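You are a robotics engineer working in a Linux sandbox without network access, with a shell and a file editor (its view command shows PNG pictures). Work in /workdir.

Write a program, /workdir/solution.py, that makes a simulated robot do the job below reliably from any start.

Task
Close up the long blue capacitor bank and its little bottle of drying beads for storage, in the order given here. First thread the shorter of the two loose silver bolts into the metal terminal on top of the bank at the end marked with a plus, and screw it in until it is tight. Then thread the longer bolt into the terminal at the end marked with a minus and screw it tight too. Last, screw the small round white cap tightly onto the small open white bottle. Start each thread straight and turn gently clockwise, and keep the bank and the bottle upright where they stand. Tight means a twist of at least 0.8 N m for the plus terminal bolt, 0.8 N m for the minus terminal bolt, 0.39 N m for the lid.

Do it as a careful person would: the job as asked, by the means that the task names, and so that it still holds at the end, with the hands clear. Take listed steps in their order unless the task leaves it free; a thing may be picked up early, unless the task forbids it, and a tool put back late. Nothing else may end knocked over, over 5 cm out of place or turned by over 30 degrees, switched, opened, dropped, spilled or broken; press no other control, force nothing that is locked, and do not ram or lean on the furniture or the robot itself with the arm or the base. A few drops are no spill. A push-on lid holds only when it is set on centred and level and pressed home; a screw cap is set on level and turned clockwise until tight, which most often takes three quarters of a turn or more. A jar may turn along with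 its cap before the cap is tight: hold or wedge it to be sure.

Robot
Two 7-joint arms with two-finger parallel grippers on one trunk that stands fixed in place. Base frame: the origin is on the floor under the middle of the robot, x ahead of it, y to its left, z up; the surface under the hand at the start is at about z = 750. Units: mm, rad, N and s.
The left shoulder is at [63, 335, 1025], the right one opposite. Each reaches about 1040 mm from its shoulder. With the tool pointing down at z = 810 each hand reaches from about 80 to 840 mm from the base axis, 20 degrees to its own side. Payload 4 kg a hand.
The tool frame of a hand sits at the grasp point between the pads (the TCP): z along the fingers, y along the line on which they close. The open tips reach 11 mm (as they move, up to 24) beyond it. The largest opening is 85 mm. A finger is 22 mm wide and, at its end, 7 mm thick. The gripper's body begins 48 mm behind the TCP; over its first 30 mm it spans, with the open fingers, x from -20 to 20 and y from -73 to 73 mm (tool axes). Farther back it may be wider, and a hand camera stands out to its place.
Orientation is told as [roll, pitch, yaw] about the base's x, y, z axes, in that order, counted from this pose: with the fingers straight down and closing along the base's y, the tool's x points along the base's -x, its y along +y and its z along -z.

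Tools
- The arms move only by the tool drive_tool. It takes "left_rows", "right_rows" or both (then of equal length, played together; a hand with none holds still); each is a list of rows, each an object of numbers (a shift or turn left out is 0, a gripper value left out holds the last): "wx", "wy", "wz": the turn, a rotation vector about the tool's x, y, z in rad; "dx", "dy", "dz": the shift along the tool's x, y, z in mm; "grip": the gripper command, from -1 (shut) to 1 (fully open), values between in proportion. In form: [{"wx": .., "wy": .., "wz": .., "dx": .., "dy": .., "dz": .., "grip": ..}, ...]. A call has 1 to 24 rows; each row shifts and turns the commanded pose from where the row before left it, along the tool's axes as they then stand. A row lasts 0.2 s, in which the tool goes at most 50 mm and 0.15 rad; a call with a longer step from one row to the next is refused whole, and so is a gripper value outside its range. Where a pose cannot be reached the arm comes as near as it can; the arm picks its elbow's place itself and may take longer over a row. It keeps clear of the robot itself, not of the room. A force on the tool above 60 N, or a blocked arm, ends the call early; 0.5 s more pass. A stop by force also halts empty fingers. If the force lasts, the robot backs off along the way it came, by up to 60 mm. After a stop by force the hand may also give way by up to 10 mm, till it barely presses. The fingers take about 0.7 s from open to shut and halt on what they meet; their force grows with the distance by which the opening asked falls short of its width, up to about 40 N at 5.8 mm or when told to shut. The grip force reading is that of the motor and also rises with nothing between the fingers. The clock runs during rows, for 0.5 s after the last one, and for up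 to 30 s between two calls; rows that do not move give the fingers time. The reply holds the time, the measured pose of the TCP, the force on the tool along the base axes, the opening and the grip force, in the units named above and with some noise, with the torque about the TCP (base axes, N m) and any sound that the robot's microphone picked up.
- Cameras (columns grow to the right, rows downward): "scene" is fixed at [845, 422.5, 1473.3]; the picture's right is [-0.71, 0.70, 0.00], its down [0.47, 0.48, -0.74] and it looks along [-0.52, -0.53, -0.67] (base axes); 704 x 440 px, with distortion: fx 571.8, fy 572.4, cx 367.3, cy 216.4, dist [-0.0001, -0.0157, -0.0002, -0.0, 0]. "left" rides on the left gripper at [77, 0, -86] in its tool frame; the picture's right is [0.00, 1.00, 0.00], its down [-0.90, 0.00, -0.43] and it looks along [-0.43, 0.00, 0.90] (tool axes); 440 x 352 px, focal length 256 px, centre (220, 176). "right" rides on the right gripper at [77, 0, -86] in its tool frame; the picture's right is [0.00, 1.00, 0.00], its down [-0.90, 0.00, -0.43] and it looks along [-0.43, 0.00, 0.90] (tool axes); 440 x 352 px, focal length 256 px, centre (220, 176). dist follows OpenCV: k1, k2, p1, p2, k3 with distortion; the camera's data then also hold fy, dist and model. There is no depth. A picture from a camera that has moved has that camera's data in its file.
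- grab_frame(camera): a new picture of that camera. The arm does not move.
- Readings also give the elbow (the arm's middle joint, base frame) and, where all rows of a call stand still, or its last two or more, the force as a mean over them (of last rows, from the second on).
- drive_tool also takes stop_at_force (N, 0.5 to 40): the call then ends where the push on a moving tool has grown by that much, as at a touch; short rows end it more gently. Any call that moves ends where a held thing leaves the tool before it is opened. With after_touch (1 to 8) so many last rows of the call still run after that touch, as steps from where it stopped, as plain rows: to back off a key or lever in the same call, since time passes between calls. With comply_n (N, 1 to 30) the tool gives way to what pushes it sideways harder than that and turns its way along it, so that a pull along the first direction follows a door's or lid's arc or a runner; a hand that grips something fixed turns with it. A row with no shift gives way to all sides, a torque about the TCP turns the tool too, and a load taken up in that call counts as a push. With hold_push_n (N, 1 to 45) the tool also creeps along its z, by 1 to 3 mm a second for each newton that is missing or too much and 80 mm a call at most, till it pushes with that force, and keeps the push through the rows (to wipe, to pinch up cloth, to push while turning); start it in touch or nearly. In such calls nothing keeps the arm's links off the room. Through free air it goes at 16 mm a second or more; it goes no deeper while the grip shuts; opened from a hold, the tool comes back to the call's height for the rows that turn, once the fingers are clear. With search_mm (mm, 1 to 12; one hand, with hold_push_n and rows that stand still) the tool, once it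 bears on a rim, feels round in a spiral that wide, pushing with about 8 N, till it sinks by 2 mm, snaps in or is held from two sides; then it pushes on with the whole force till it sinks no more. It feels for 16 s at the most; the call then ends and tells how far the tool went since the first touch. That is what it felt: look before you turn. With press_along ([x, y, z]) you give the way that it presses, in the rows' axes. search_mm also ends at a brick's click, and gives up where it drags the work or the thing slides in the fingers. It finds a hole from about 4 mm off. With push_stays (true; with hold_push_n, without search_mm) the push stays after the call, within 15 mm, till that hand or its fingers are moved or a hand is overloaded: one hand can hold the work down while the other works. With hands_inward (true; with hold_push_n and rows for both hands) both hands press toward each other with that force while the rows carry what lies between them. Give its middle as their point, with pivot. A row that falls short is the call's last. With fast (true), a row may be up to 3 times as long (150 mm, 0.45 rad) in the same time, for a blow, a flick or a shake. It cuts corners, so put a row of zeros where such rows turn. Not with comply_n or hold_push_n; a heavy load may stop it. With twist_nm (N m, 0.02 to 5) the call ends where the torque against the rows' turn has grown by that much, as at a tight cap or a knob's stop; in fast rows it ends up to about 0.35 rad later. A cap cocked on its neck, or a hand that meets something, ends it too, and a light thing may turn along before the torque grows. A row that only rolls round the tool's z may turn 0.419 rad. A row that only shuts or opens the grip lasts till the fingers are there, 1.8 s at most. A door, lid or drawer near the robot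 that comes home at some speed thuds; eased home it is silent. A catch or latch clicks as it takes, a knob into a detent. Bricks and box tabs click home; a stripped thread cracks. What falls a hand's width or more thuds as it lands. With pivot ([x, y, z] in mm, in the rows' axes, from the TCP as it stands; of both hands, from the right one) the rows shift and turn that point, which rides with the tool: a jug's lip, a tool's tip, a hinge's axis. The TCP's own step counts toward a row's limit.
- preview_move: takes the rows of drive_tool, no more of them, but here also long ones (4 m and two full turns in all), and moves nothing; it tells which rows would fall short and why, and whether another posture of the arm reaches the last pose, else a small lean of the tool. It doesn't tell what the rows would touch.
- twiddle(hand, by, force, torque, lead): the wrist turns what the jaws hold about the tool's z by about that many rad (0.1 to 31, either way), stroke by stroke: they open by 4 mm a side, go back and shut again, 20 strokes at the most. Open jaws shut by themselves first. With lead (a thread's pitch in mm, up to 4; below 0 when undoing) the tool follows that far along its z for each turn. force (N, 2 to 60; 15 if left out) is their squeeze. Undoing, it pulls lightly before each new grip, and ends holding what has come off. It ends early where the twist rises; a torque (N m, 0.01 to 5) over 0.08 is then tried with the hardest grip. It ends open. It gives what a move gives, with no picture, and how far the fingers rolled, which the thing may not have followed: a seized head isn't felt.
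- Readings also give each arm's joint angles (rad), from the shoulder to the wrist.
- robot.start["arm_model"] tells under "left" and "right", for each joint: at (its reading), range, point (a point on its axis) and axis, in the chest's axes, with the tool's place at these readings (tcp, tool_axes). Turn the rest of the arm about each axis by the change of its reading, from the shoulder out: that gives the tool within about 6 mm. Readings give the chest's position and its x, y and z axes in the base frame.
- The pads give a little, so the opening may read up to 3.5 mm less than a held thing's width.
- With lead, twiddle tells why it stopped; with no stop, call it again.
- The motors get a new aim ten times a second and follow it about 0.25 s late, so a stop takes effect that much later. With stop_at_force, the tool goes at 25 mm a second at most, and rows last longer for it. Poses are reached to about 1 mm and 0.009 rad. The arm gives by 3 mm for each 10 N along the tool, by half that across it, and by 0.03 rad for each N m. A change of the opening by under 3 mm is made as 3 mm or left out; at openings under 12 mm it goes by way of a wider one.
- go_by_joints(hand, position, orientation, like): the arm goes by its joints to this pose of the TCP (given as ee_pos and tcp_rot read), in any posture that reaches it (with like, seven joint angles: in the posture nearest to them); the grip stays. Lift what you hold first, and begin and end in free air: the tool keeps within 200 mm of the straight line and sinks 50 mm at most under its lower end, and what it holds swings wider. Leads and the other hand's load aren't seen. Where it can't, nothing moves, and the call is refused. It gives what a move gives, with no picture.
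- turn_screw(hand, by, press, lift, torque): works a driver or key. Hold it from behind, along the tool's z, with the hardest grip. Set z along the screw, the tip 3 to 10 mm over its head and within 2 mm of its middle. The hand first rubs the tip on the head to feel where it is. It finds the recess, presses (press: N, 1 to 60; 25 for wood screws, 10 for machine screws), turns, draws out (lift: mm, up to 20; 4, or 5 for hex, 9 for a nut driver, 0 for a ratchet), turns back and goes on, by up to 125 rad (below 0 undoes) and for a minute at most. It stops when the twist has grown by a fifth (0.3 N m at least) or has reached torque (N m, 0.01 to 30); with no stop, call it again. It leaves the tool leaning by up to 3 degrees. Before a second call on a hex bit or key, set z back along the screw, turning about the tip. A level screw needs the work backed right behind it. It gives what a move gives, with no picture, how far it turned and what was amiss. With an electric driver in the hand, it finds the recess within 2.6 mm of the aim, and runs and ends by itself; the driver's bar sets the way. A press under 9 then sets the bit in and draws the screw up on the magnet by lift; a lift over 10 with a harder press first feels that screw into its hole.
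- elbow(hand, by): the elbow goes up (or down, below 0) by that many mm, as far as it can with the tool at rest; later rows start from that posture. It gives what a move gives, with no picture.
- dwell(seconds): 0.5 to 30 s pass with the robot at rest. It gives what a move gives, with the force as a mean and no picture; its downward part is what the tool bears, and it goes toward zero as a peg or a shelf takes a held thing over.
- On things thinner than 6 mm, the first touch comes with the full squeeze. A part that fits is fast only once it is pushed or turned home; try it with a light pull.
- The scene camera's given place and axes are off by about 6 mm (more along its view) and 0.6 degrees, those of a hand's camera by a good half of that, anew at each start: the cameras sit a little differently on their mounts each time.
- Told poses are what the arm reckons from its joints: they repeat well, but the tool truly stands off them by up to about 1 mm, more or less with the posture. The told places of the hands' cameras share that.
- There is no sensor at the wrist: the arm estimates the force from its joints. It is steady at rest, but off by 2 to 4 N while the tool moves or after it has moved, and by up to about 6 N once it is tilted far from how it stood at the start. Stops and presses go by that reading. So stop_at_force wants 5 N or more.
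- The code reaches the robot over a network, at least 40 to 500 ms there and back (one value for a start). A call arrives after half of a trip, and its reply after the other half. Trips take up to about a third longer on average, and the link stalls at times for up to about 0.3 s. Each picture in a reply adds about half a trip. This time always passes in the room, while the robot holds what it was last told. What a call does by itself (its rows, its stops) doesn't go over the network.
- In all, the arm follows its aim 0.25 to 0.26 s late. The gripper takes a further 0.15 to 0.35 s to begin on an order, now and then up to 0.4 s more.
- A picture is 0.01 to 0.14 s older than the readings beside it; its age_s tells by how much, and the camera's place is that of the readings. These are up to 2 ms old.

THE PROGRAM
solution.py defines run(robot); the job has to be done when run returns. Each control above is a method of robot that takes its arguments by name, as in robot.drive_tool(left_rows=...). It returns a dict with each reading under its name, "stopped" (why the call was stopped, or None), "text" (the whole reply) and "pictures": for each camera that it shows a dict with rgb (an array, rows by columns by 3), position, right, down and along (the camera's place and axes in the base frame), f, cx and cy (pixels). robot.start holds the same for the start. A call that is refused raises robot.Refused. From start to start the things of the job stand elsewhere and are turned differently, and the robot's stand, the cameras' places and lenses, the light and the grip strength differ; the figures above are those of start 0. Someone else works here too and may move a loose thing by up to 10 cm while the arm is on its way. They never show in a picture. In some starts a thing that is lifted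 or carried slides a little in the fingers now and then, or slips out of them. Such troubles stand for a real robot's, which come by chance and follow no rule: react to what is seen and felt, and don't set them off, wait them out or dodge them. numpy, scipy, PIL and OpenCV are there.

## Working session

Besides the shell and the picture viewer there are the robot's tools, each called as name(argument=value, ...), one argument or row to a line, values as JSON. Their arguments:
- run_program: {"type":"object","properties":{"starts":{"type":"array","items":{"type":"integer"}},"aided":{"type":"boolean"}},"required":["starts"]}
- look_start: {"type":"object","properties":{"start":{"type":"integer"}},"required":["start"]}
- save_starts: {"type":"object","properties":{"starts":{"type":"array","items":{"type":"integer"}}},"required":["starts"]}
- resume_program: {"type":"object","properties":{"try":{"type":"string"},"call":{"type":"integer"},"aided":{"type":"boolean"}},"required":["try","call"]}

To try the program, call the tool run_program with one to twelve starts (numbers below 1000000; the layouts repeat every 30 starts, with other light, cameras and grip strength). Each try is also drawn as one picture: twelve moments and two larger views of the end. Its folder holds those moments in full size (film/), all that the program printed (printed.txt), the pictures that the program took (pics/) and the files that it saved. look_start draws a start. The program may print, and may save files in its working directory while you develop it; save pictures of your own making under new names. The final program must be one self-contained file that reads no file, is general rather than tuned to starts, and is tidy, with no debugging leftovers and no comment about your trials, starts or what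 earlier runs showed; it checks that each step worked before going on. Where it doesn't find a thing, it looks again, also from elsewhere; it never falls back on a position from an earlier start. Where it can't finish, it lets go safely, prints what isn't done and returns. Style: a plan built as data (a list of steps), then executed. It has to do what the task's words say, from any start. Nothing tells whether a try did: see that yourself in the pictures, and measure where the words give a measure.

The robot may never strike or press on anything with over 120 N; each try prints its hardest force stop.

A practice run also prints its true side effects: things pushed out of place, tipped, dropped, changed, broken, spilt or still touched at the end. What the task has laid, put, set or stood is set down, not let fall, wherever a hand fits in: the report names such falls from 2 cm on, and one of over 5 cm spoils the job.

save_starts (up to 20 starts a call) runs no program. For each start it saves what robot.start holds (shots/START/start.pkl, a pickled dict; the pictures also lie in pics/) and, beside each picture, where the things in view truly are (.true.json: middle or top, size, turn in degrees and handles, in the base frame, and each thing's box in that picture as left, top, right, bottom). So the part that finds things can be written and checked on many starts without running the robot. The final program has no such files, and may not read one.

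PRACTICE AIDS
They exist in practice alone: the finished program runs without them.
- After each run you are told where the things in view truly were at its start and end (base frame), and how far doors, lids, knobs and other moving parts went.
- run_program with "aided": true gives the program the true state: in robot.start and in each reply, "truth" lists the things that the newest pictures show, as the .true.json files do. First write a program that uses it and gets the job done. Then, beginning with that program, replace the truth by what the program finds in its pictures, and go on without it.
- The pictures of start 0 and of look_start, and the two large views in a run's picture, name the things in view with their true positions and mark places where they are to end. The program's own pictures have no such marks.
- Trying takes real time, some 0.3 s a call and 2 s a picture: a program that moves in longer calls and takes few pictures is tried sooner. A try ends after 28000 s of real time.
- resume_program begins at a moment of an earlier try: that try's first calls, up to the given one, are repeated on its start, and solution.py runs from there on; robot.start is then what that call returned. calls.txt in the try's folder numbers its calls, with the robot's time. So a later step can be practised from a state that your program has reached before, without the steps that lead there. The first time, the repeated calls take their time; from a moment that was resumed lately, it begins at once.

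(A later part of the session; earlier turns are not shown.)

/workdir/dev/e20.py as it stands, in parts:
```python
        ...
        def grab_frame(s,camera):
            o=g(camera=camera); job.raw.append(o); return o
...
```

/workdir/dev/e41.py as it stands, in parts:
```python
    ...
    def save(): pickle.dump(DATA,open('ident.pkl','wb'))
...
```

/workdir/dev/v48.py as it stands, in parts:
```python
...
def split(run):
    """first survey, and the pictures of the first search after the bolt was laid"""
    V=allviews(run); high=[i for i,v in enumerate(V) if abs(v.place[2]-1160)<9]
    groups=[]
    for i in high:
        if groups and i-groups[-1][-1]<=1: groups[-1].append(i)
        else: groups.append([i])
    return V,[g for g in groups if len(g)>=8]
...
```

View /workdir/dev/m097b.png

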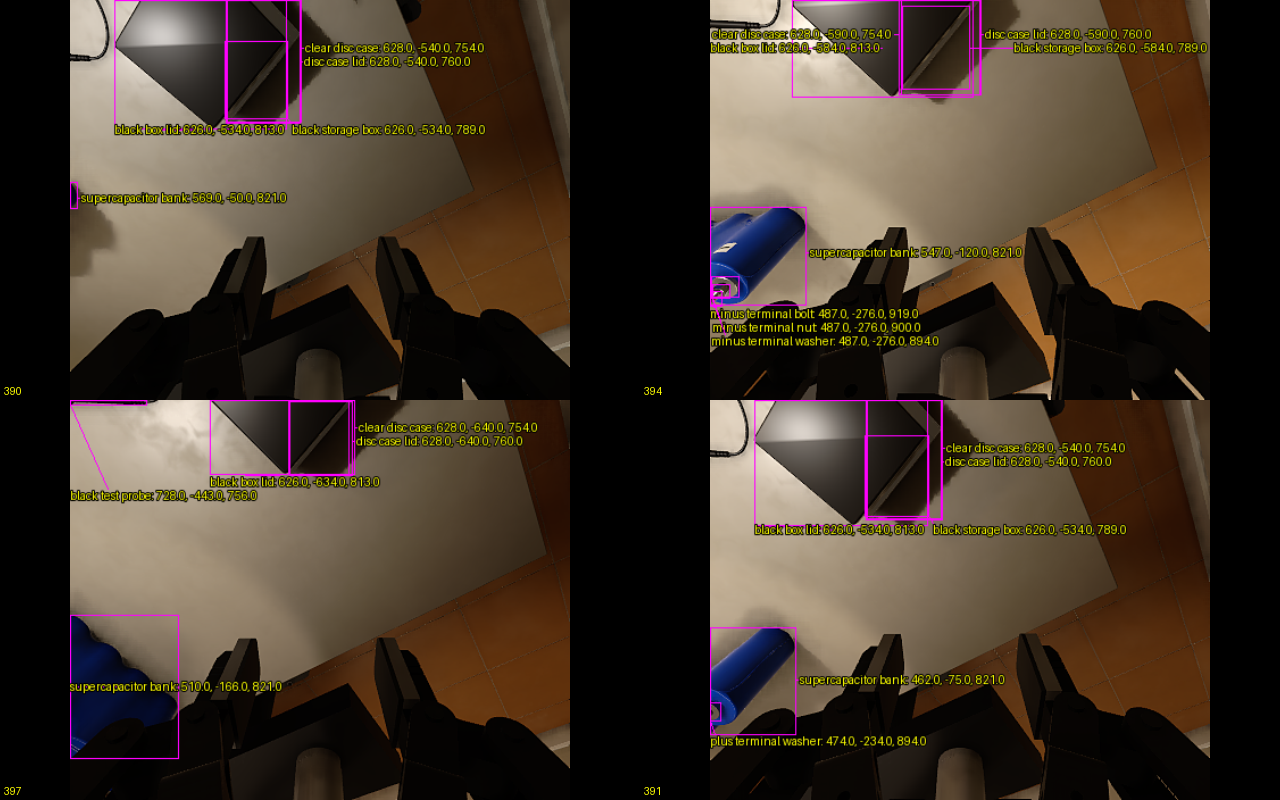

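```bash
cd /workdir; sed -n 78,126p runs/097_start391/calls.txt | cut -c1-150 | paste - - - ; for s in 390 394 397; do ls runs/097_start$s/pics | grep png | sort -n | tail -4 | tr '\n' ' '; ls runs/097_start$s/film | tail -2| tr '\n' ' '; echo; done; cat dev/mk.sh dev/final.sh; grep -n "#D" dev/p_*.py | cut -c1-200 | head -50
```

```text
78 287.6 s drive_tool	79 288.1 s grab_frame	80 294.1 s drive_tool
81 294.5 s grab_frame	82 313.1 s drive_tool	83 313.5 s grab_frame
84 319.4 s drive_tool	85 319.8 s grab_frame	86 322.3 s drive_tool
87 325.9 s drive_tool	88 328.2 s drive_tool	89 328.6 s grab_frame
90 330.2 s drive_tool	91 332.2 s drive_tool	92 333.6 s drive_tool
93 334.0 s grab_frame	94 336.9 s drive_tool	95 339.0 s drive_tool
96 340.8 s drive_tool	97 342.8 s drive_tool	98 348.1 s drive_tool
99 349.4 s drive_tool	100 350.0 s grab_frame	101 353.3 s drive_tool
102 357.4 s drive_tool	103 357.9 s grab_frame	104 361.3 s drive_tool
105 364.2 s drive_tool	106 365.6 s drive_tool	107 368.5 s drive_tool
108 370.2 s drive_tool	109 371.9 s drive_tool	110 375.6 s drive_tool
111 376.9 s drive_tool	112 379.3 s drive_tool	113 380.6 s drive_tool
114 382.5 s drive_tool	115 384.6 s drive_tool	116 385.9 s drive_tool
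117 390.6 s drive_tool	118 394.6 s go_by_joints	119 396.6 s drive_tool
120 397.0 s grab_frame	121 400.7 s drive_tool	122 401.1 s grab_frame
123 404.9 s drive_tool	124 405.3 s grab_frame	125 407.6 s drive_tool
126 408.1 s grab_frame		
467_left.png 476_left.png 494_right.png 504_left.png 10_1269s.png 11_1347s.png 
1323_right.png 1332_right.png 1347_right.png 1356_left.png 10_2942s.png 11_3460s.png 
647_left.png 657_left.png 674_right.png 681_left.png 10_1347s.png 11_1530s.png 
#!/bin/bash
cd /workdir/dev; cat p_head.py p_see.py p_fit.py p_find.py p_arm.py p_plan.py p_table.py p_job.py d_truth.py "$@" > ../solution.py
#!/bin/bash
cd /workdir/dev; cat p_head.py p_see.py p_fit.py p_find.py p_arm.py p_plan.py p_table.py p_job.py | grep -v '#D$' | python -c "
import sys,re
t=sys.stdin.read()
t=re.sub(r'\n+(?=(class |def |@dataclasses))', '\n\n\n', t).replace('@dataclasses.dataclass\n\n\n','@dataclasses.dataclass\n')
t=re.sub(r'(\n    [^\n]*)\n+(?=[A-Z][A-Za-z_]+ = )(?=BODY_BALLS|KINDS|Reach|Step)', r'\1\n\n\n', t)
open('../solution.py','w').write(t)"
python - <<'P'
import ast,collections,re
t=open('/workdir/solution.py').read(); tree=ast.parse(t)
loads=collections.Counter(n.id for n in ast.walk(tree) if isinstance(n,ast.Name) and isinstance(n.ctx,ast.Load))
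attrs=collections.Counter(n.attr for n in ast.walk(tree) if isinstance(n,ast.Attribute) and isinstance(n.ctx,ast.Load))
import builtins
defs=set(dir(builtins))
for n in ast.walk(tree):
    if isinstance(n,(ast.FunctionDef,ast.ClassDef)):
        defs.add(n.name)
        if not loads[n.name] and not attrs[n.name] and n.name not in('run','__init__'): print('unused def',n.name)
    if isinstance(n,ast.arg): defs.add(n.arg)
    if isinstance(n,ast.Name) and isinstance(n.ctx,ast.Store):
        defs.add(n.id)
        if not loads[n.id] and n.id!='_': print('unused name',n.id)
    if isinstance(n,ast.alias):
        defs.add(n.asname or n.name)
        if not loads[n.asname or n.name]: print('unused import',n.name)
    if isinstance(n,ast.ExceptHandler): defs.add(n.name)
print('undefined',set(loads)-defs)
for f in ast.walk(tree):
    if isinstance(f,ast.FunctionDef):
        l={n.id for n in ast.walk(f) if isinstance(n,ast.Name) and isinstance(n.ctx,ast.Load)}
        s={n.id for n in ast.walk(f) if isinstance(n,ast.Name) and isinstance(n.ctx,ast.Store)}|{a.arg for a in f.args.args}
        if s-l-{'_','self'}: print('unused local',f.name,s-l-{'_','self'})
print(len(t.split('\n')),'lines; longest',max(map(len,t.split('\n'))), 'over 130:',sum(len(l)>130 for l in t.split('\n')))
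P
dev/p_fit.py:35:    say("  sight", what, centre, "off", (centre - guess)[:2], quality)  #D
dev/p_job.py:15:    swing = bolt_swing(view, arm.position + arm.axes @ arm.load.centre + span * UP, span + 0.8, forward)  #D
dev/p_job.py:16:    say("  swing", np.degrees(swing @ np.cross(forward, UP)), np.degrees(swing @ forward))  #D
dev/p_job.py:38:        say("  pick", name, arm.name, reach.merit, "angle", np.degrees(bearing(axes[:, 0])), reach.depth)  #D
dev/p_job.py:47:        st(arm, "  gripped")  #D
dev/p_job.py:125:            say("  ", moves.__name__, without, [(round(float(m.merit), 2), m.arm.name, m.upright, m.start.round().tolist(), m.goal.round().tolist()) for m in sorted(found, key=by_scor
dev/p_job.py:161:        st(move.arm, "  pinched")  #D
dev/p_job.py:169:        st(arm, "  gripped")  #D
dev/p_job.py:172:        st(arm, "  carried")  #D
dev/p_job.py:178:        tr(self, arm.name, "terminal bolt")  #D
dev/p_job.py:180:        st(arm, "  set down")  #D
dev/p_job.py:205:            say("  locate", foot, score, seen - foot, [(c - foot)[:2].round(1).tolist() + [round(float(q), 2)] for v in views + [view] for c, q in [fit_outline(v, foot + WASHER_UP * U
dev/p_job.py:235:            tr(self, arm.name, terminal + " terminal bolt")  #D
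dev/p_job.py:241:            st(arm, f"  touch slid {slid:.1f}")  #D
dev/p_job.py:243:            tr(self, arm.name, terminal + " terminal bolt")  #D
dev/p_job.py:256:        st(arm, "  turned")  #D
dev/p_job.py:258:        st(arm, "  pulled")  #D
dev/p_job.py:271:        say("  lean", arm.name, np.degrees(lean.dip))  #D
dev/p_job.py:282:            st(arm, f"  stroke tw {arm.twist(hole):.2f} {yaws(self, arm)[:3]}")  #D
dev/p_job.py:298:                say("  stance", stance.merit, holder.name, np.degrees(stance.angle), np.degrees(np.array(stance.turning[:3])), stance.joints, stance.gateway)  #D
dev/p_job.py:338:        say("   twists", np.array(twists), "peak", peak(twists), [float(arm.read("grasp_force")) for arm in self.arms], yaws(self, self.stance[0].turner))  #D
dev/p_job.py:351:        st(holder, "  side touch")  #D
dev/p_job.py:357:        st(turner, "  top touch")  #D
dev/p_job.py:419:            st(arm, f"  rim: cap slid {(arm.axes @ arm.load.centre - held)[2]:.1f}")  #D
dev/p_job.py:427:            st(arm, f"  cap top {arm.position[2] + cap[2]:.1f} off {(arm.position + cap - mouth)[:2].round(1)}")  #D
dev/p_job.py:432:                tr(self, arm.name, "lid", "bottle")  #D
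dev/p_job.py:453:        st(holder, f"  side grip, askew {np.degrees(self.bottle_askew(stance.angle)):.0f}")  #D
dev/p_job.py:458:        tr(self, turner.name, "lid", "bottle")  #D
dev/p_job.py:478:            st(turner, f"  cap tw {gauge():.2f} {holder.opening} {yaws(self, turner)[3:]}")  #D
dev/p_job.py:497:        say("  bottle turned", np.degrees(turned), yaws(self, stance.turner)[3:])  #D
dev/p_job.py:549:    hook(job, robot)  #D
dev/p_job.py:552:        say("STEP", job.link.readings["t"], step.words)  #D
dev/p_job.py:558:            say("SETBACK", trouble)  #D
dev/p_table.py:98:        say("  cap", score, place)  #D
dev/p_table.py:119:        say("CAL", hand, error * [1, 1, 1, 1000, 1000, 1000], cap, misfit)  #D
dev/p_table.py:128:        say("  bank", [(round(float(s), 2), p.round().tolist()) for s, p in found if s > 0.12])  #D
dev/p_table.py:142:        say("  signs", np.array(bars))  #D
dev/p_table.py:151:        say("  bottles", sorted([(round(float(s), 2), p[:2].round().tolist()) for s, p, _ in found], reverse=True)[:3])  #D
dev/p_table.py:159:        say("  bottle", place, score, mouth, np.degrees(lie))  #D
dev/p_table.py:209:        say("  " + bolt, upright, foot, {k: round(float(v[0]), 2) for k, v in matches.items()})  #D
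dev/p_table.py:234:        say("  clutter", len(points), {k: v.round(1).tolist() for k, v in self.places.items()})  #D
```

```bash
cd /workdir; python3 -c "
from PIL import Image, ImageDraw
import glob,os
ims=[]
for s in (390,394,397):
    fs=sorted(glob.glob(f'runs/097_start{s}/pics/*.png'),key=lambda f:int(os.path.basename(f).split('_')[0]))[-2:]
    fs+=sorted(glob.glob(f'runs/097_start{s}/film/*.png'))[-1:]
    for f in fs:
        im=Image.open(f).convert('RGB'); im=im.resize((int(im.width*352/im.height),352)); ImageDraw.Draw(im).text((4,335),f[9:],fill=(255,255,0)); ims.append(im)
M=Image.new('RGB',(440*2+564,352*3))
for i,im in enumerate(ims): M.paste(im,((i%3)*440,(i//3)*352))
M.save('dev/m097c.png')"
```

```text
(no output)
```

View /workdir/dev/m097c.png

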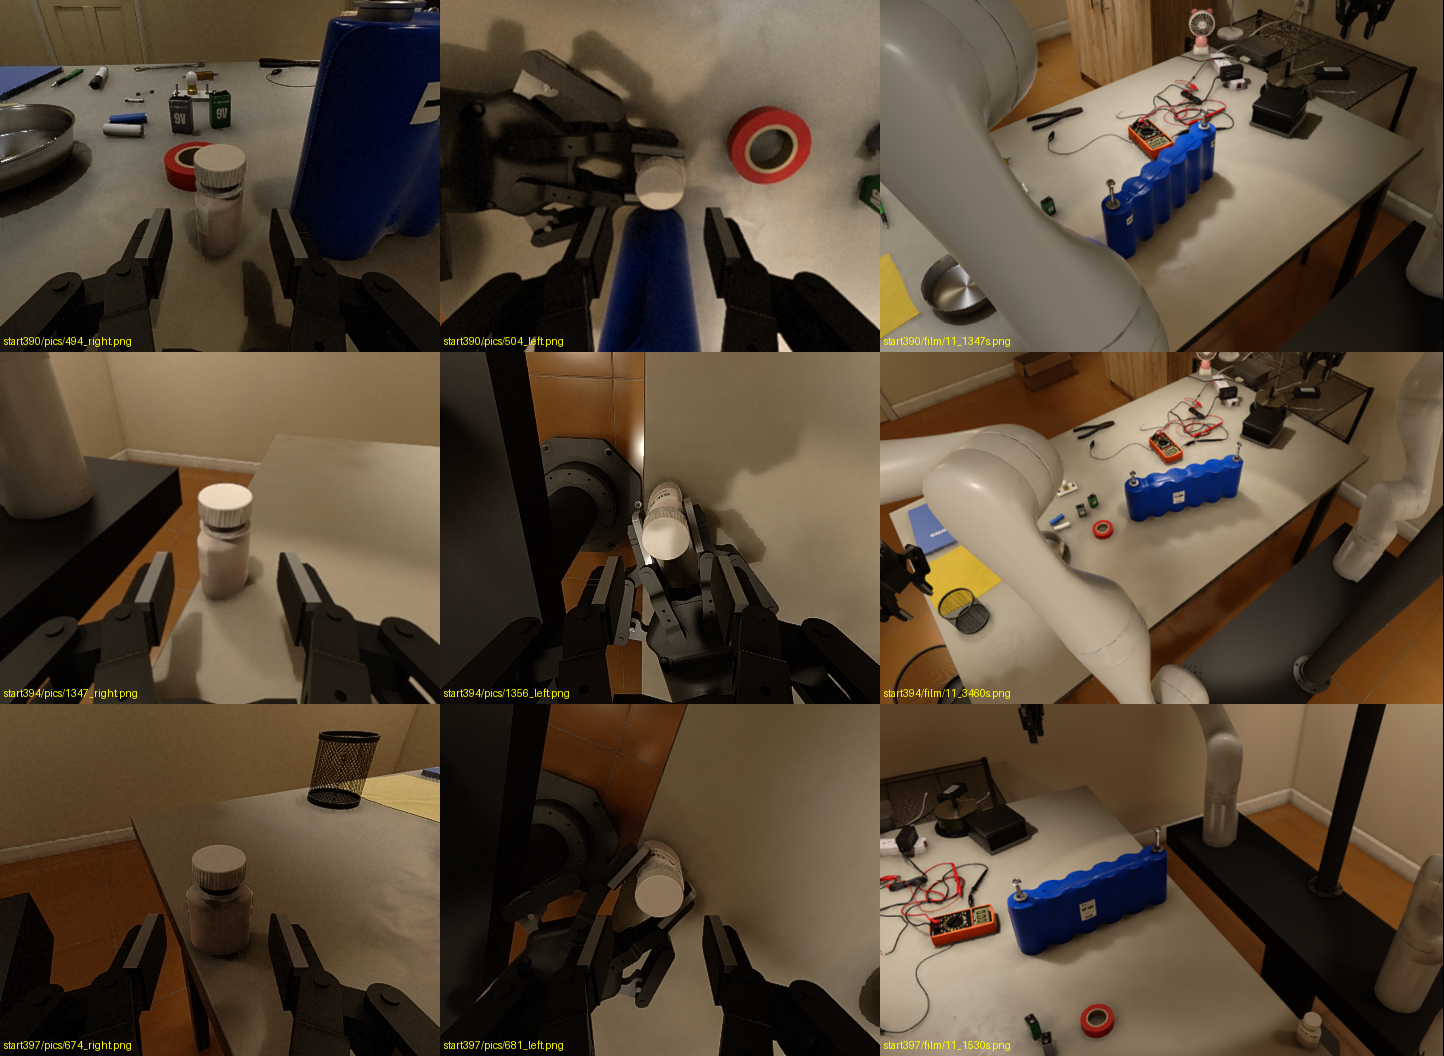

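```bash
cd /workdir; cat > solution.py <<'E'
def run(robot):
    s = robot.start
    print(s.get("stopped"))
    for k in s:
        if k.startswith("right_") or k == "t": print(k, s[k])
    robot.grab_frame(camera="right"); robot.grab_frame(camera="scene")
E
```

```text
(no output)
```

resume_program(
  try="097_start391",
  call=110,
)

```text
start 391: the program ran to its end; ended at 377 s after 2 calls; force stops 1, the hardest at 81 N; side effects: none; picture: runs/098_start391/film.png
truly, at the start (base frame, mm): supercapacitor bank middle [457.0, -52.0, 821.0], turned 93.0 degrees; silica gel bottle middle [455.0, 327.0, 782.0], turned 67.0 degrees; minus terminal bolt middle [380.0, 30.0, 784.0], turned 90.0 degrees; plus terminal bolt middle [380.0, -130.0, 776.0], turned 90.0 degrees; minus terminal nut middle [380.0, 30.0, 765.0], turned to 90.0 degrees (shut 0.0, open 12470.0); plus terminal nut middle [380.0, -130.0, 765.0], turned to 90.0 degrees (shut 0.0, open 7862.0); minus terminal washer middle [380.0, 30.0, 758.0], slid to -0.2 (shut 0.0, open 43.0); plus terminal washer middle [380.0, -130.0, 758.0], slid to -0.2 (shut 0.0, open 27.0); lid middle [370.0, 170.0, 756.0], turned 90.0 degrees
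truly, at the end (base frame, mm): supercapacitor bank middle [459.0, -72.0, 821.0], turned 94.0 degrees; silica gel bottle middle [455.0, 327.0, 782.0], turned 67.0 degrees; plus terminal bolt middle [470.0, -231.0, 918.0], turned 131.0 degrees; plus terminal nut middle [470.0, -231.0, 908.0], turned to 90.0 degrees (shut 0.0, open 7862.0); plus spring washer middle [470.0, -231.0, 903.0], slid to 0.3 (shut 0.0, open 28.0); plus terminal washer middle [470.0, -231.0, 901.0], slid to -0.2 (shut 0.0, open 27.0); pen pot middle [595.0, 620.0, 799.0], turned 90.0 degrees; minus terminal bolt middle [380.0, 30.0, 784.0], turned 90.0 degrees; minus terminal nut middle [380.0, 30.0, 765.0], turned to 90.0 degrees (shut 0.0, open 12470.0); minus terminal washer middle [380.0, 30.0, 758.0], slid to -0.2 (shut 0.0, open 43.0); black test probe middle [728.0, -343.0, 756.0], turned 57.0 degrees; black probe-end clip lever middle [758.0, -281.0, 761.0], turned to 3.1 degrees (shut 0.0, open 38.0); black probe-end clip middle [759.0, -278.0, 755.0], turned -101.0 degrees; steel parts dish middle [650.0, 395.0, 771.0], turned 90.0 degrees; multimeter middle [790.0, -185.0, 766.0], turned 83.0 degrees; multimeter range dial middle [806.0, -187.0, 784.0], turned to 54.0 degrees (shut 0.0, open 180.0)
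truly, parts that move: minus terminal nut turns from 0 (shut) to 12470 (open) degrees: 90 at the start, 90 to 90 on the way, 90 at the end; plus terminal nut turns from 0 (shut) to 7862 (open) degrees: 90 at the start, 90 to 90 on the way, 90 at the end; minus terminal washer slides from 0 (shut) to 43 (open) mm: -0.2 at the start, -0.2 to -0.2 on the way, -0.2 at the end; plus terminal washer slides from 0 (shut) to 27 (open) mm: -0.2 at the start, -0.2 to -0.2 on the way, -0.2 at the end; black probe-end clip lever turns from 0 (shut) to 38 (open) degrees: 3.1 at the start, 3.1 to 3.1 on the way, 3.1 at the end; multimeter range dial turns from 0 (shut) to 180 (open) degrees: 54 at the start, 54 to 54 on the way, 54 at the end; plus spring washer slides from 0 (shut) to 28 (open) mm: 0.3 at the start, 0.3 to 0.3 on the way, 0.3 at the end
None
t 375.6
right_ee_pos [464.2, -211.4, 979.7]
right_tcp_rot [0.0, 0.005, -1.276]
right_contact_force [0.5, 0.1, 0.6]
right_wrist_torque [-0.17, -0.04, 0.21]
right_opening 30.5
right_grasp_force 0.1
right_joint angles [0.674, 0.351, 0.541, 1.695, -0.201, 1.152, 1.789]
right_elbow [180.1, -243.1, 1418.7]
```

resume_program(
  try="097_start391",
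  call=107,
)

```text
start 391: the program ran to its end; ended at 370 s after 2 calls; force stops 1, the hardest at 81 N; side effects: none; picture: runs/099_start391/film.png
truly, at the start (base frame, mm): supercapacitor bank middle [457.0, -52.0, 821.0], turned 93.0 degrees; silica gel bottle middle [455.0, 327.0, 782.0], turned 67.0 degrees; minus terminal bolt middle [380.0, 30.0, 784.0], turned 90.0 degrees; plus terminal bolt middle [380.0, -130.0, 776.0], turned 90.0 degrees; minus terminal nut middle [380.0, 30.0, 765.0], turned to 90.0 degrees (shut 0.0, open 12470.0); plus terminal nut middle [380.0, -130.0, 765.0], turned to 90.0 degrees (shut 0.0, open 7862.0); minus terminal washer middle [380.0, 30.0, 758.0], slid to -0.2 (shut 0.0, open 43.0); plus terminal washer middle [380.0, -130.0, 758.0], slid to -0.2 (shut 0.0, open 27.0); lid middle [370.0, 170.0, 756.0], turned 90.0 degrees
truly, at the end (base frame, mm): supercapacitor bank middle [459.0, -72.0, 821.0], turned 94.0 degrees; silica gel bottle middle [455.0, 327.0, 782.0], turned 67.0 degrees; plus terminal bolt middle [470.0, -231.0, 918.0], turned 131.0 degrees; plus terminal nut middle [470.0, -231.0, 908.0], turned to 90.0 degrees (shut 0.0, open 7862.0); plus spring washer middle [470.0, -231.0, 903.0], slid to 0.3 (shut 0.0, open 28.0); plus terminal washer middle [470.0, -231.0, 901.0], slid to -0.2 (shut 0.0, open 27.0); pen pot middle [595.0, 620.0, 799.0], turned 90.0 degrees; minus terminal bolt middle [380.0, 30.0, 784.0], turned 90.0 degrees; minus terminal nut middle [380.0, 30.0, 765.0], turned to 90.0 degrees (shut 0.0, open 12470.0); minus terminal washer middle [380.0, 30.0, 758.0], slid to -0.2 (shut 0.0, open 43.0); black test probe middle [728.0, -343.0, 756.0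], turned 57.0 degrees; black probe-end clip lever middle [758.0, -281.0, 761.0], turned to 3.1 degrees (shut 0.0, open 38.0); multimeter middle [790.0, -185.0, 766.0], turned 83.0 degrees; multimeter range dial middle [806.0, -187.0, 784.0], turned to 54.0 degrees (shut 0.0, open 180.0); steel parts dish middle [650.0, 395.0, 771.0], turned 90.0 degrees; black probe lead middle [772.0, -393.0, 754.0]
truly, parts that move: minus terminal nut turns from 0 (shut) to 12470 (open) degrees: 90 at the start, 90 to 90 on the way, 90 at the end; plus terminal nut turns from 0 (shut) to 7862 (open) degrees: 90 at the start, 90 to 90 on the way, 90 at the end; minus terminal washer slides from 0 (shut) to 43 (open) mm: -0.2 at the start, -0.2 to -0.2 on the way, -0.2 at the end; plus terminal washer slides from 0 (shut) to 27 (open) mm: -0.2 at the start, -0.2 to -0.2 on the way, -0.2 at the end; black probe-end clip lever turns from 0 (shut) to 38 (open) degrees: 3.1 at the start, 3.1 to 3.1 on the way, 3.1 at the end; multimeter range dial turns from 0 (shut) to 180 (open) degrees: 54 at the start, 54 to 54 on the way, 54 at the end; plus spring washer slides from 0 (shut) to 28 (open) mm: 0.3 at the start, 0.3 to 0.3 on the way, 0.3 at the end
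None
t 368.5
right_ee_pos [468.4, -230.8, 928.2]
right_tcp_rot [-0.023, 0.546, -3.009]
right_contact_force [-0.6, 0.0, -0.1]
right_mean force [-1.26, 0.5, -0.46]
right_wrist_torque [-0.03, -0.21, 0.28]
right_opening 30.5
right_grasp_force 0.1
right_joint angles [0.771, 0.166, 0.571, 2.335, -0.468, 0.133, 0.354]
right_elbow [117.0, -284.2, 1439.0]
```

resume_program(
  try="097_start391",
  call=104,
)

```text
start 391: the program ran to its end; ended at 363 s after 2 calls; force stops 1, the hardest at 81 N; side effects: plus bolt is still touched; plus washer is still touched; plus spring is still touched; picture: runs/100_start391/film.png
truly, at the start (base frame, mm): supercapacitor bank middle [457.0, -52.0, 821.0], turned 93.0 degrees; silica gel bottle middle [455.0, 327.0, 782.0], turned 67.0 degrees; minus terminal bolt middle [380.0, 30.0, 784.0], turned 90.0 degrees; plus terminal bolt middle [380.0, -130.0, 776.0], turned 90.0 degrees; minus terminal nut middle [380.0, 30.0, 765.0], turned to 90.0 degrees (shut 0.0, open 12470.0); plus terminal nut middle [380.0, -130.0, 765.0], turned to 90.0 degrees (shut 0.0, open 7862.0); minus terminal washer middle [380.0, 30.0, 758.0], slid to -0.2 (shut 0.0, open 43.0); plus terminal washer middle [380.0, -130.0, 758.0], slid to -0.2 (shut 0.0, open 27.0); lid middle [370.0, 170.0, 756.0], turned 90.0 degrees
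truly, at the end (base frame, mm): supercapacitor bank middle [458.0, -71.0, 822.0], turned 94.0 degrees; silica gel bottle middle [455.0, 327.0, 782.0], turned 67.0 degrees; plus terminal bolt middle [468.0, -230.0, 918.0], turned 132.0 degrees; plus terminal nut middle [468.0, -230.0, 908.0], turned to 90.0 degrees (shut 0.0, open 7862.0); plus spring washer middle [468.0, -230.0, 903.0], slid to 0.3 (shut 0.0, open 28.0); plus terminal washer middle [468.0, -230.0, 901.0], slid to -0.2 (shut 0.0, open 27.0); pen pot middle [595.0, 620.0, 799.0], turned 90.0 degrees; minus terminal bolt middle [380.0, 30.0, 784.0], turned 90.0 degrees; minus terminal nut middle [380.0, 30.0, 765.0], turned to 90.0 degrees (shut 0.0, open 12470.0); minus terminal washer middle [380.0, 30.0, 758.0], slid to -0.2 (shut 0.0, open 43.0); black test probe middle [728.0, -343.0, 756.0], turned 57.0 degrees; black probe-end clip lever middle [758.0, -281.0, 761.0], turned to 3.1 degrees (shut 0.0, open 38.0); multimeter middle [790.0, -185.0, 766.0], turned 83.0 degrees; multimeter range dial middle [806.0, -187.0, 784.0], turned to 54.0 degrees (shut 0.0, open 180.0); steel parts dish middle [650.0, 395.0, 771.0], turned 90.0 degrees; black probe lead middle [772.0, -393.0, 754.0]
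truly, parts that move: minus terminal nut turns from 0 (shut) to 12470 (open) degrees: 90 at the start, 90 to 90 on the way, 90 at the end; plus terminal nut turns from 0 (shut) to 7862 (open) degrees: 90 at the start, 90 to 90 on the way, 90 at the end; minus terminal washer slides from 0 (shut) to 43 (open) mm: -0.2 at the start, -0.2 to -0.2 on the way, -0.2 at the end; plus terminal washer slides from 0 (shut) to 27 (open) mm: -0.2 at the start, -0.2 to -0.2 on the way, -0.2 at the end; black probe-end clip lever turns from 0 (shut) to 38 (open) degrees: 3.1 at the start, 3.1 to 3.1 on the way, 3.1 at the end; multimeter range dial turns from 0 (shut) to 180 (open) degrees: 54 at the start, 54 to 54 on the way, 54 at the end; plus spring washer slides from 0 (shut) to 28 (open) mm: 0.3 at the start, 0.3 to 0.3 on the way, 0.3 at the end
stopped in row 11 (right hand): the force on the tool passed its limit at 81 N (the readings are from after the stop); the commanded pose is now the measured one
t 361.3
right_ee_pos [466.6, -229.6, 928.1]
right_tcp_rot [-0.026, 0.55, -3.005]
right_contact_force [-7.6, 6.0, 10.6]
right_wrist_torque [-0.75, -0.06, 0.32]
right_opening 16.5
right_grasp_force 43.0
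right_joint angles [0.752, 0.161, 0.548, 2.342, -0.485, 0.126, 0.375]
right_elbow [116.1, -286.1, 1439.7]
```

```bash
cd /workdir; cp dev/bak10/solution_088.py solution.py; cd dev; grep -l "hold_push_n" e*.py | tr '\n' ' '; echo; grep -n "hold_push_n" e*.py | cut -c1-210 | head -30; echo; cat e80.py | cut -c1-200 | head -70; cat d_truth.py | cut -c1-200 | head -70
```

```text
e22.py e3.py e30.py e43.py e62.py e67.py e8.py 
e22.py:8:        arm.drive([row(rotation=(0,0,np.pi/23))]*23+[{}],hold_push_n=6); st(arm,'turned'); tr(job,'right','plus terminal bolt')
e3.py:14:    b.call('drive_tool',show=h,right_rows=[{}]*5,hold_push_n=8,search_mm=4); b.pic(h,'search'); b.tr(h,'plus')
e30.py:36:            stopped=t.drive(t.rows_about(mouth,np.pi/6,step=0.1)+[{}]*2,hold_push_n=6,twist_nm=0.45)
e43.py:13:        if mode==3: arm.drive([row(-3*UP@arm.axes)]*2+[{}]); arm.drive([{}]*5,hold_push_n=6,press_along=(-UP@arm.axes).tolist())
e62.py:21:            if press: t.drive([{}]*3,hold_push_n=press); kw=dict(hold_push_n=press)
e67.py:18:        if press: turner.drive([{}]*4,hold_push_n=press,push_stays=True); print('F',turner.read('contact_force'),end=' ')
e8.py:9:        b.call('drive_tool',show=h,right_rows=[{}]*8,hold_push_n=45)
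e8.py:10:        o=b.call('drive_tool',show=h,right_rows=[{'wz':0.05}]*14,twist_nm=tw,hold_push_n=45)
e8.py:18:        b.call('drive_tool',show=h,right_rows=[{}]*8,hold_push_n=45)
e8.py:19:        o=b.call('drive_tool',show=h,right_rows=[{'wz':0.05}]*14,twist_nm=tw,hold_push_n=45)


def run(robot):
    job=Job(robot); hook(job,robot)
    h,t=sorted(job.arms,key=lambda a:abs(a.axes[2,2]))
    a0=h.angle; c=h.position+h.axes@[-PAD_HALF_WIDTH,0,FINGERTIP]-6*heading(a0)-891*UP
    def yaw():
        y=yaws(job,h); return (y[0]-y[2])%360,y[2]
    def pose(x,z,height,a=a0):
        ax=pointing(a,np.radians(10)); return c+height*UP-ax@[x,0,z],ax
    print('start',yaw())
    h.grip(60); h.move(*pose(-11,17,932)); h.move(*pose(-8,-25,932),within=0.7)
    s=h.drive([row(2*heading(a0)@h.axes)]*22,stop_at_force=6)
    q=(c+932*UP-h.position)@h.axes; print('palm',s,q.round(1),yaw())
    robot.grab_frame(camera='scene')
    for x,dz in ((-19.5,3),(-17,3),(-19.5,10),(-8,3)):
        h.move(*pose(x,q[2]+dz,932),within=0.6)
        o=h.grip(0); print('x',x,'dz',dz,'open',o,h.read('grasp_force'),h.read('contact_force'),yaw())
        robot.grab_frame(camera='scene')
        R=[]
        for i in range(6):
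            s=h.drive(h.rows_about(c,0.12,step=0.031)+[{}]); R.append((round(float(h.twist(c)),2),h.opening,s))
        print('   ',R,h.read('contact_force'),yaw())
        h.grip(60); h.drive(h.rows_about(c,wrap(h.angle-a0))+[{}]); print('   after',yaw())
import pickle
LOG=open('log.txt','w') if __name__!='lib' else None
def truth_places(job):
    T={}
    for t in job.link.robot.start.get('truth',[]): T[t['name']]=t
    for o in job.raw:
        for t in o.get('truth',[]): T[t['name']]=t
    b=T['supercapacitor bank']; u=heading(np.radians(b['yaw'])); c=np.array(b['centre'])
    job.places={'plus':at_height(c-159.2*u,893),'minus':at_height(c+166.8*u,893),'short bolt':at_height(T['plus terminal bolt']['centre'],759.3),'long bolt':at_height(T['minus terminal bolt']['centre'
    return T
def hook(job,robot):
    job.raw=[]; g=robot.grab_frame
    class P:
        def __getattr__(s,k): return getattr(robot,k)
        def grab_frame(s,camera):
            o=g(camera=camera); job.raw.append(o); return o
    job.link.robot=P()
    c=job.link.call; f=open('trace.txt','w')
    def call(tool,**k):
        try: o=c(tool,**k)
        except Setback as e: print('REFUSED',tool,k if tool!='drive_tool' else '',str(e)[:400],file=f,flush=True); raise
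        for h in ('left','right'):
            if h+'_rows' in k or k.get('hand')==h:
                print(o['t'],tool[:5],h[0],len(k.get(h+'_rows',[])),o[h+'_ee_pos'],np.round(np.degrees(o[h+'_tcp_rot'])).astype(int).tolist(),np.round(o[h+'_joint angles'],1).tolist(),'el',np.round(o[
        return o
    job.link.call=call
def st(arm,tag): say(tag,arm.position,'yaw',np.degrees(arm.read('tcp_rot')),'F',arm.read('contact_force'),'T',arm.read('wrist_torque'),arm.opening,(arm.link.readings['stopped'] or '')[:20], extra(arm.
def extra(o): return [l for l in o['text'].split('\n') if l and not l.startswith(('stops so far','left_','right_','chest','t:','left joints allow','right joints allow','stopped'))]
def tr(job,cam,*names):
    o=job.link.robot.grab_frame(camera=cam)
    for t in o.get('truth',[]):
        if any(n in t['name'] for n in names): say('      truth',t['name'],t['centre'],t.get('yaw'),t.get('tilt'))
def verbose(job,*arms):
    c=job.link.call
    def call(tool,**k):
        o=c(tool,**k)
        for a in arms: st(a,'    . '+a.name[0])
        return o
    job.link.call=call

def say(*a):
    print(*[np.round(x, 2).tolist() if isinstance(x, np.ndarray) else round(float(x), 2) if isinstance(x, float) else x for x in a], file=LOG, flush=True)
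def yaws(job, arm):
    if 'truth' not in job.link.robot.start: return np.zeros(5)
    names=['plus terminal bolt','minus terminal bolt','supercapacitor bank','lid','silica gel bottle']
    T={t['name']:t for t in job.link.robot.grab_frame(camera=arm.name).get('truth',[])}
    return np.array([T[n]['yaw'] if n in T else np.nan for n in names])

SHOTS=[]
def keep(job,arm,label,**more):
    o=job.link.robot.grab_frame(camera=arm.name); p=dict(o['pictures'][arm.name])
    p['png']=cv2.imencode('.png',np.asarray(p.pop('rgb')))[1]
    T={t['name']:t for t in o.get('truth',[])}
    SHOTS.append(dict(label=label,picture=p,error=arm.camera_error,position=arm.position,axes=arm.axes,truth=T,arm=arm.name,centre=arm.load and arm.load.centre,**more))
    pickle.dump(SHOTS,open('data.pkl','wb'))
    return T
```

```bash
cd /workdir/dev; cat e62.py e67.py | cut -c1-200 | grep -v '^$'; cd ..; for r in $(grep -l "push_stays=True); print\|kw=dict(hold_push_n=press)" runs/*/solution.py); do d=$(dirname $r); echo == $d; head -24 $d/printed.txt | cut -c1-200; done; head -2 runs/093*/calls.txt
```

```text
def run(robot):
    job=Job(robot); hook(job,robot)
    holder,t=sorted(job.arms,key=lambda a:abs(a.axes[2,2]))
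    holder.move(holder.position-70*heading(holder.angle)+12*UP)
    p0=t.position; p=p0.copy(); ax=pointing(t.angle-0.2); first=[]
    def yaw():
        y=yaws(job,t); c=np.array([x['centre'] for x in job.raw[-1]['truth'] if x['name']=='plus terminal bolt'][0]); first.append(c)
        p[:2]=(p0+c-first[0])[:2]
        return y[0]-y[2]
    def reset():
        t.grip(40); t.move(p,ax,within=0.5)
        for i in range(3):
            t.grip(0); t.drive([row(rotation=(0,0,-0.05))]*4+[{}]); t.grip(40); t.move(p,ax,within=0.5)
            if yaw()>254: break
        return yaw()
    def trial(tag,up,opening,angle,step,press=0,**kw):
        y0=reset(); t.move(p+up*UP,ax@turn(-angle/2*UP),within=0.5); ys=[]
        for i in range(2):
            t.grip(opening); o=t.opening
            if press: t.drive([{}]*3,hold_push_n=press); kw=dict(hold_push_n=press)
            n=int(angle/step+0.999); t.drive([row(rotation=(0,0,angle/n))]*n,**kw)
            ys.append((round(float(t.twist(p)),2),t.read('contact_force').round().tolist(),(t.position-p).round(1).tolist(),o,t.opening,(job.link.readings['stopped'] or '')[:30]))
            if press: t.rise(press*0.3)
            t.grip(40); ys.append(float(yaw())); t.move(p+up*UP,ax@turn(-angle/2*UP),within=0.5)
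        print(tag,y0,*ys,(p-p0)[:2],flush=True)
    trial('hex',40.2,0,1.6,0.07)
    trial('hex quick',40.2,0,1.6,0.41)
    trial('hex fast',40.2,0,1.6,0.45,fast=True)
    trial('hex press 20',40.2,0,1.6,0.07,20)
    trial('hex press 40',40.2,0,1.6,0.07,40)
    trial('flange + tips 40',8,0,0.7,0.05,40)
def run(robot):
    job=Job(robot); hook(job,robot)
    holder,turner=sorted(job.arms,key=lambda a:abs(a.axes[2,2]))
    hold=WASHER_HOLDS[0][0]
    ct=at_height(turner.position,SEAT_Z)
    ch=at_height(holder.position+holder.axes@[-PAD_HALF_WIDTH,0,FINGERTIP]-hold.past*heading(holder.angle),SEAT_Z)
    home={a:(a.position,a.axes) for a in job.arms}; C={holder:ch,turner:ct}; A={a:a.angle for a in job.arms}
    def yaw(tag):
        y=yaws(job,turner); print(tag,y[0]-y[2],y[2],end='; ')
    def back(opening):
        job.link.drive({holder:[grip_row(40),{},{}],turner:[grip_row(opening),{},{}]})
        job.link.drive({a:a.rows_about(C[a],wrap(a.angle-A[a]))+[{}] for a in job.arms})
        holder.move(*home[holder],within=0.6)
    def sweep(top,rows=23,press=0,opening=40,fly=()):
        for a in C:
            if a not in fly: a.grip(0)
        if press: turner.drive([{}]*4,hold_push_n=press,push_stays=True); print('F',turner.read('contact_force'),end=' ')
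        R={holder:[dict(r) for r in holder.rows_about(ch,0.44,step=0.44/(rows-0.5))]+[{}],turner:[row(rotation=-top/rows*UP@turner.axes) for i in range(rows)]+[{}]}
        for a in fly: R[a][0]['grip']=-1.0
        job.link.drive(R)
        if press: print('F',turner.read('contact_force'),end=' '); turner.rise(press*0.3)
        back(opening)
    yaw('start')
    for i in range(3): sweep(0.44); yaw('slow')
    for i in range(4): sweep(0.44,6,fly=[turner]); yaw('fly t')
    for i in range(4): sweep(0.44,6,fly=[holder]); yaw('fly h')
    p,ax=home[turner]
    turner.move(at_height(p,p[2]+40.2),ax,within=0.5)
    for i in range(3): sweep(1.3,opening=25); yaw('hex')
    for i in range(3): sweep(2.4,6,opening=25); yaw('hex quick')
    for press in (20,20,35,35):
        turner.move(at_height(p,p[2]+40.2),ax,within=0.5)
        sweep(1.3,press=press,opening=25); yaw(f'hex press {press}')
== runs/061_start322
flange tip 263.0 (0.16, [-2.0, 0.0, 0.0], 17.2, 17.2, '') 252.0 (0.08, [1.0, 1.0, 1.0], 17.2, 17.2, '') 252.0
flange deep 263.0 (0.17, [-1.0, -2.0, -1.0], 16.8, 16.8, '') 252.0 (0.07, [-2.0, -1.0, 1.0], 16.8, 16.4, '') 251.0
tips on washer 40 262.0 (0.04, [-7.0, -14.0, 36.0], 23.5, 38.4, '') 255.0 (0.19, [-4.0, -8.0, 37.0], 24.4, 29.2, '') 254.0
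washer 262.0 (0.19, [-2.0, 5.0, 2.0], 27.5, 27.9, '') 248.0 (0.24, [-2.0, -4.0, 2.0], 27.9, 27.9, '') 248.0
hex 248.0 (-0.0, [-5.0, -8.0, 6.0], 14.7, 13.2, '') 249.0 (-0.09, [1.0, 4.0, 3.0], 14.7, 13.7, '') 248.0
hex quick 248.0 (-0.01, [-1.0, -1.0, 1.0], 14.7, 0.0, 'stopped in row 4 (right hand):') 248.0 (-0.23, [-1.0, 2.0, 5.0], 14.7, 13.7, '') 249.0
hex fast 248.0 (-0.15, [-3.0, -0.0, 4.0], 14.7, 13.7, '') 248.0 (-0.15, [-4.0, -1.0, 4.0], 14.7, 13.7, '') 248.0
hex press 40 248.0 (-0.04, [-8.0, -14.0, 40.0], 14.7, 13.7, '') 249.0 (-0.06, [-6.0, -5.0, 40.0], 14.7, 13.7, '') 249.0
Traceback (most recent call last):
  File "solution.py", line 1751, in run
    trial('flange + tips 40',5,0,0.7,0.05,40)
    ~~~~~^^^^^^^^^^^^^^^^^^^^^^^^^^^^^^^^^^^^
  File "solution.py", line 1741, in trial
    t.move(p+up*UP); t.grip(40); ys.append(float(yaw())); t.move(p+up*UP,ax@turn(-angle/2*UP),within=0.5)
                                                          ~~~~~~^^^^^^^^^^^^^^^^^^^^^^^^^^^^^^^^^^^^^^^^^
  File "solution.py", line 689, in move
    raise Setback(f"the {self.name} hand was {self.link.readings['stopped']}")
<run_path>.Setback: the right hand was stopped in row 2 (right hand): the held thing left the tool; the commanded pose is now the measured one
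== runs/062_start322
hex 263.0 (-0.13, [-1.0, 1.0, 3.0], [0.0, 1.4, 41.8], 14.7, 13.7, '') 250.0 (-0.16, [0.0, 2.0, 6.0], [0.4, 0.5, 41.7], 17.6, 13.7, '') 250.0 [0. 0.]
hex quick 255.0 (-0.17, [-3.0, -2.0, 4.0], [0.5, -0.2, 41.6], 14.7, 13.7, '') 250.0 (-0.19, [1.0, 0.0, 4.0], [0.3, -0.3, 41.8], 14.7, 13.7, '') 250.0 [0. 0.]
hex fast 261.0 (-0.19, [-2.0, -1.0, 5.0], [0.4, 0.0, 41.9], 14.7, 13.7, '') 250.0 (-0.11, [-0.0, -0.0, 3.0], [0.0, 0.9, 41.8], 14.7, 13.7, '') 250.0 [0. 0.]
hex press 20 257.0 (-0.19, [-5.0, -4.0, 20.0], [1.2, -2.0, 41.4], 14.7, 13.7, '') 249.0 (-0.12, [-6.0, -4.0, 22.0], [1.2, -2.0, 41.6], 14.7, 13.7, '') 249.0 [0. 0.]
hex press 40 264.0 (-0.1, [-7.0, -14.0, 39.0], [2.5, -5.1, 41.2], 14.7, 13.7, '') 248.0 (-0.06, [-6.0, -13.0, 40.0], [2.4, -5.2, 41.1], 14.7, 13.7, '') 248.0 [0. 0.]
flange + tips 40 262.0 (0.29, [-7.0, -9.0, 40.0], [2.2, -1.4, 4.7], 16.8, 16.8, '') 250.0 (0.37, [-5.0, -9.0, 42.0], [4.1, -3.1, 4.7], 16.8, 17.2, '') 250.0 [0. 1.]
== runs/072_start307
start 269.0 -176.0; slow 258.0 -176.0; slow 258.0 -176.0; slow 258.0 -176.0; fly t 257.0 -176.0; fly t 258.0 -177.0; fly t 258.0 -177.0; fly t 258.0 -177.0; fly h 258.0 -177.0; fly h 258.0 -177.0; fly
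1 7.8 s go_by_joints
2 16.0 s go_by_joints
```

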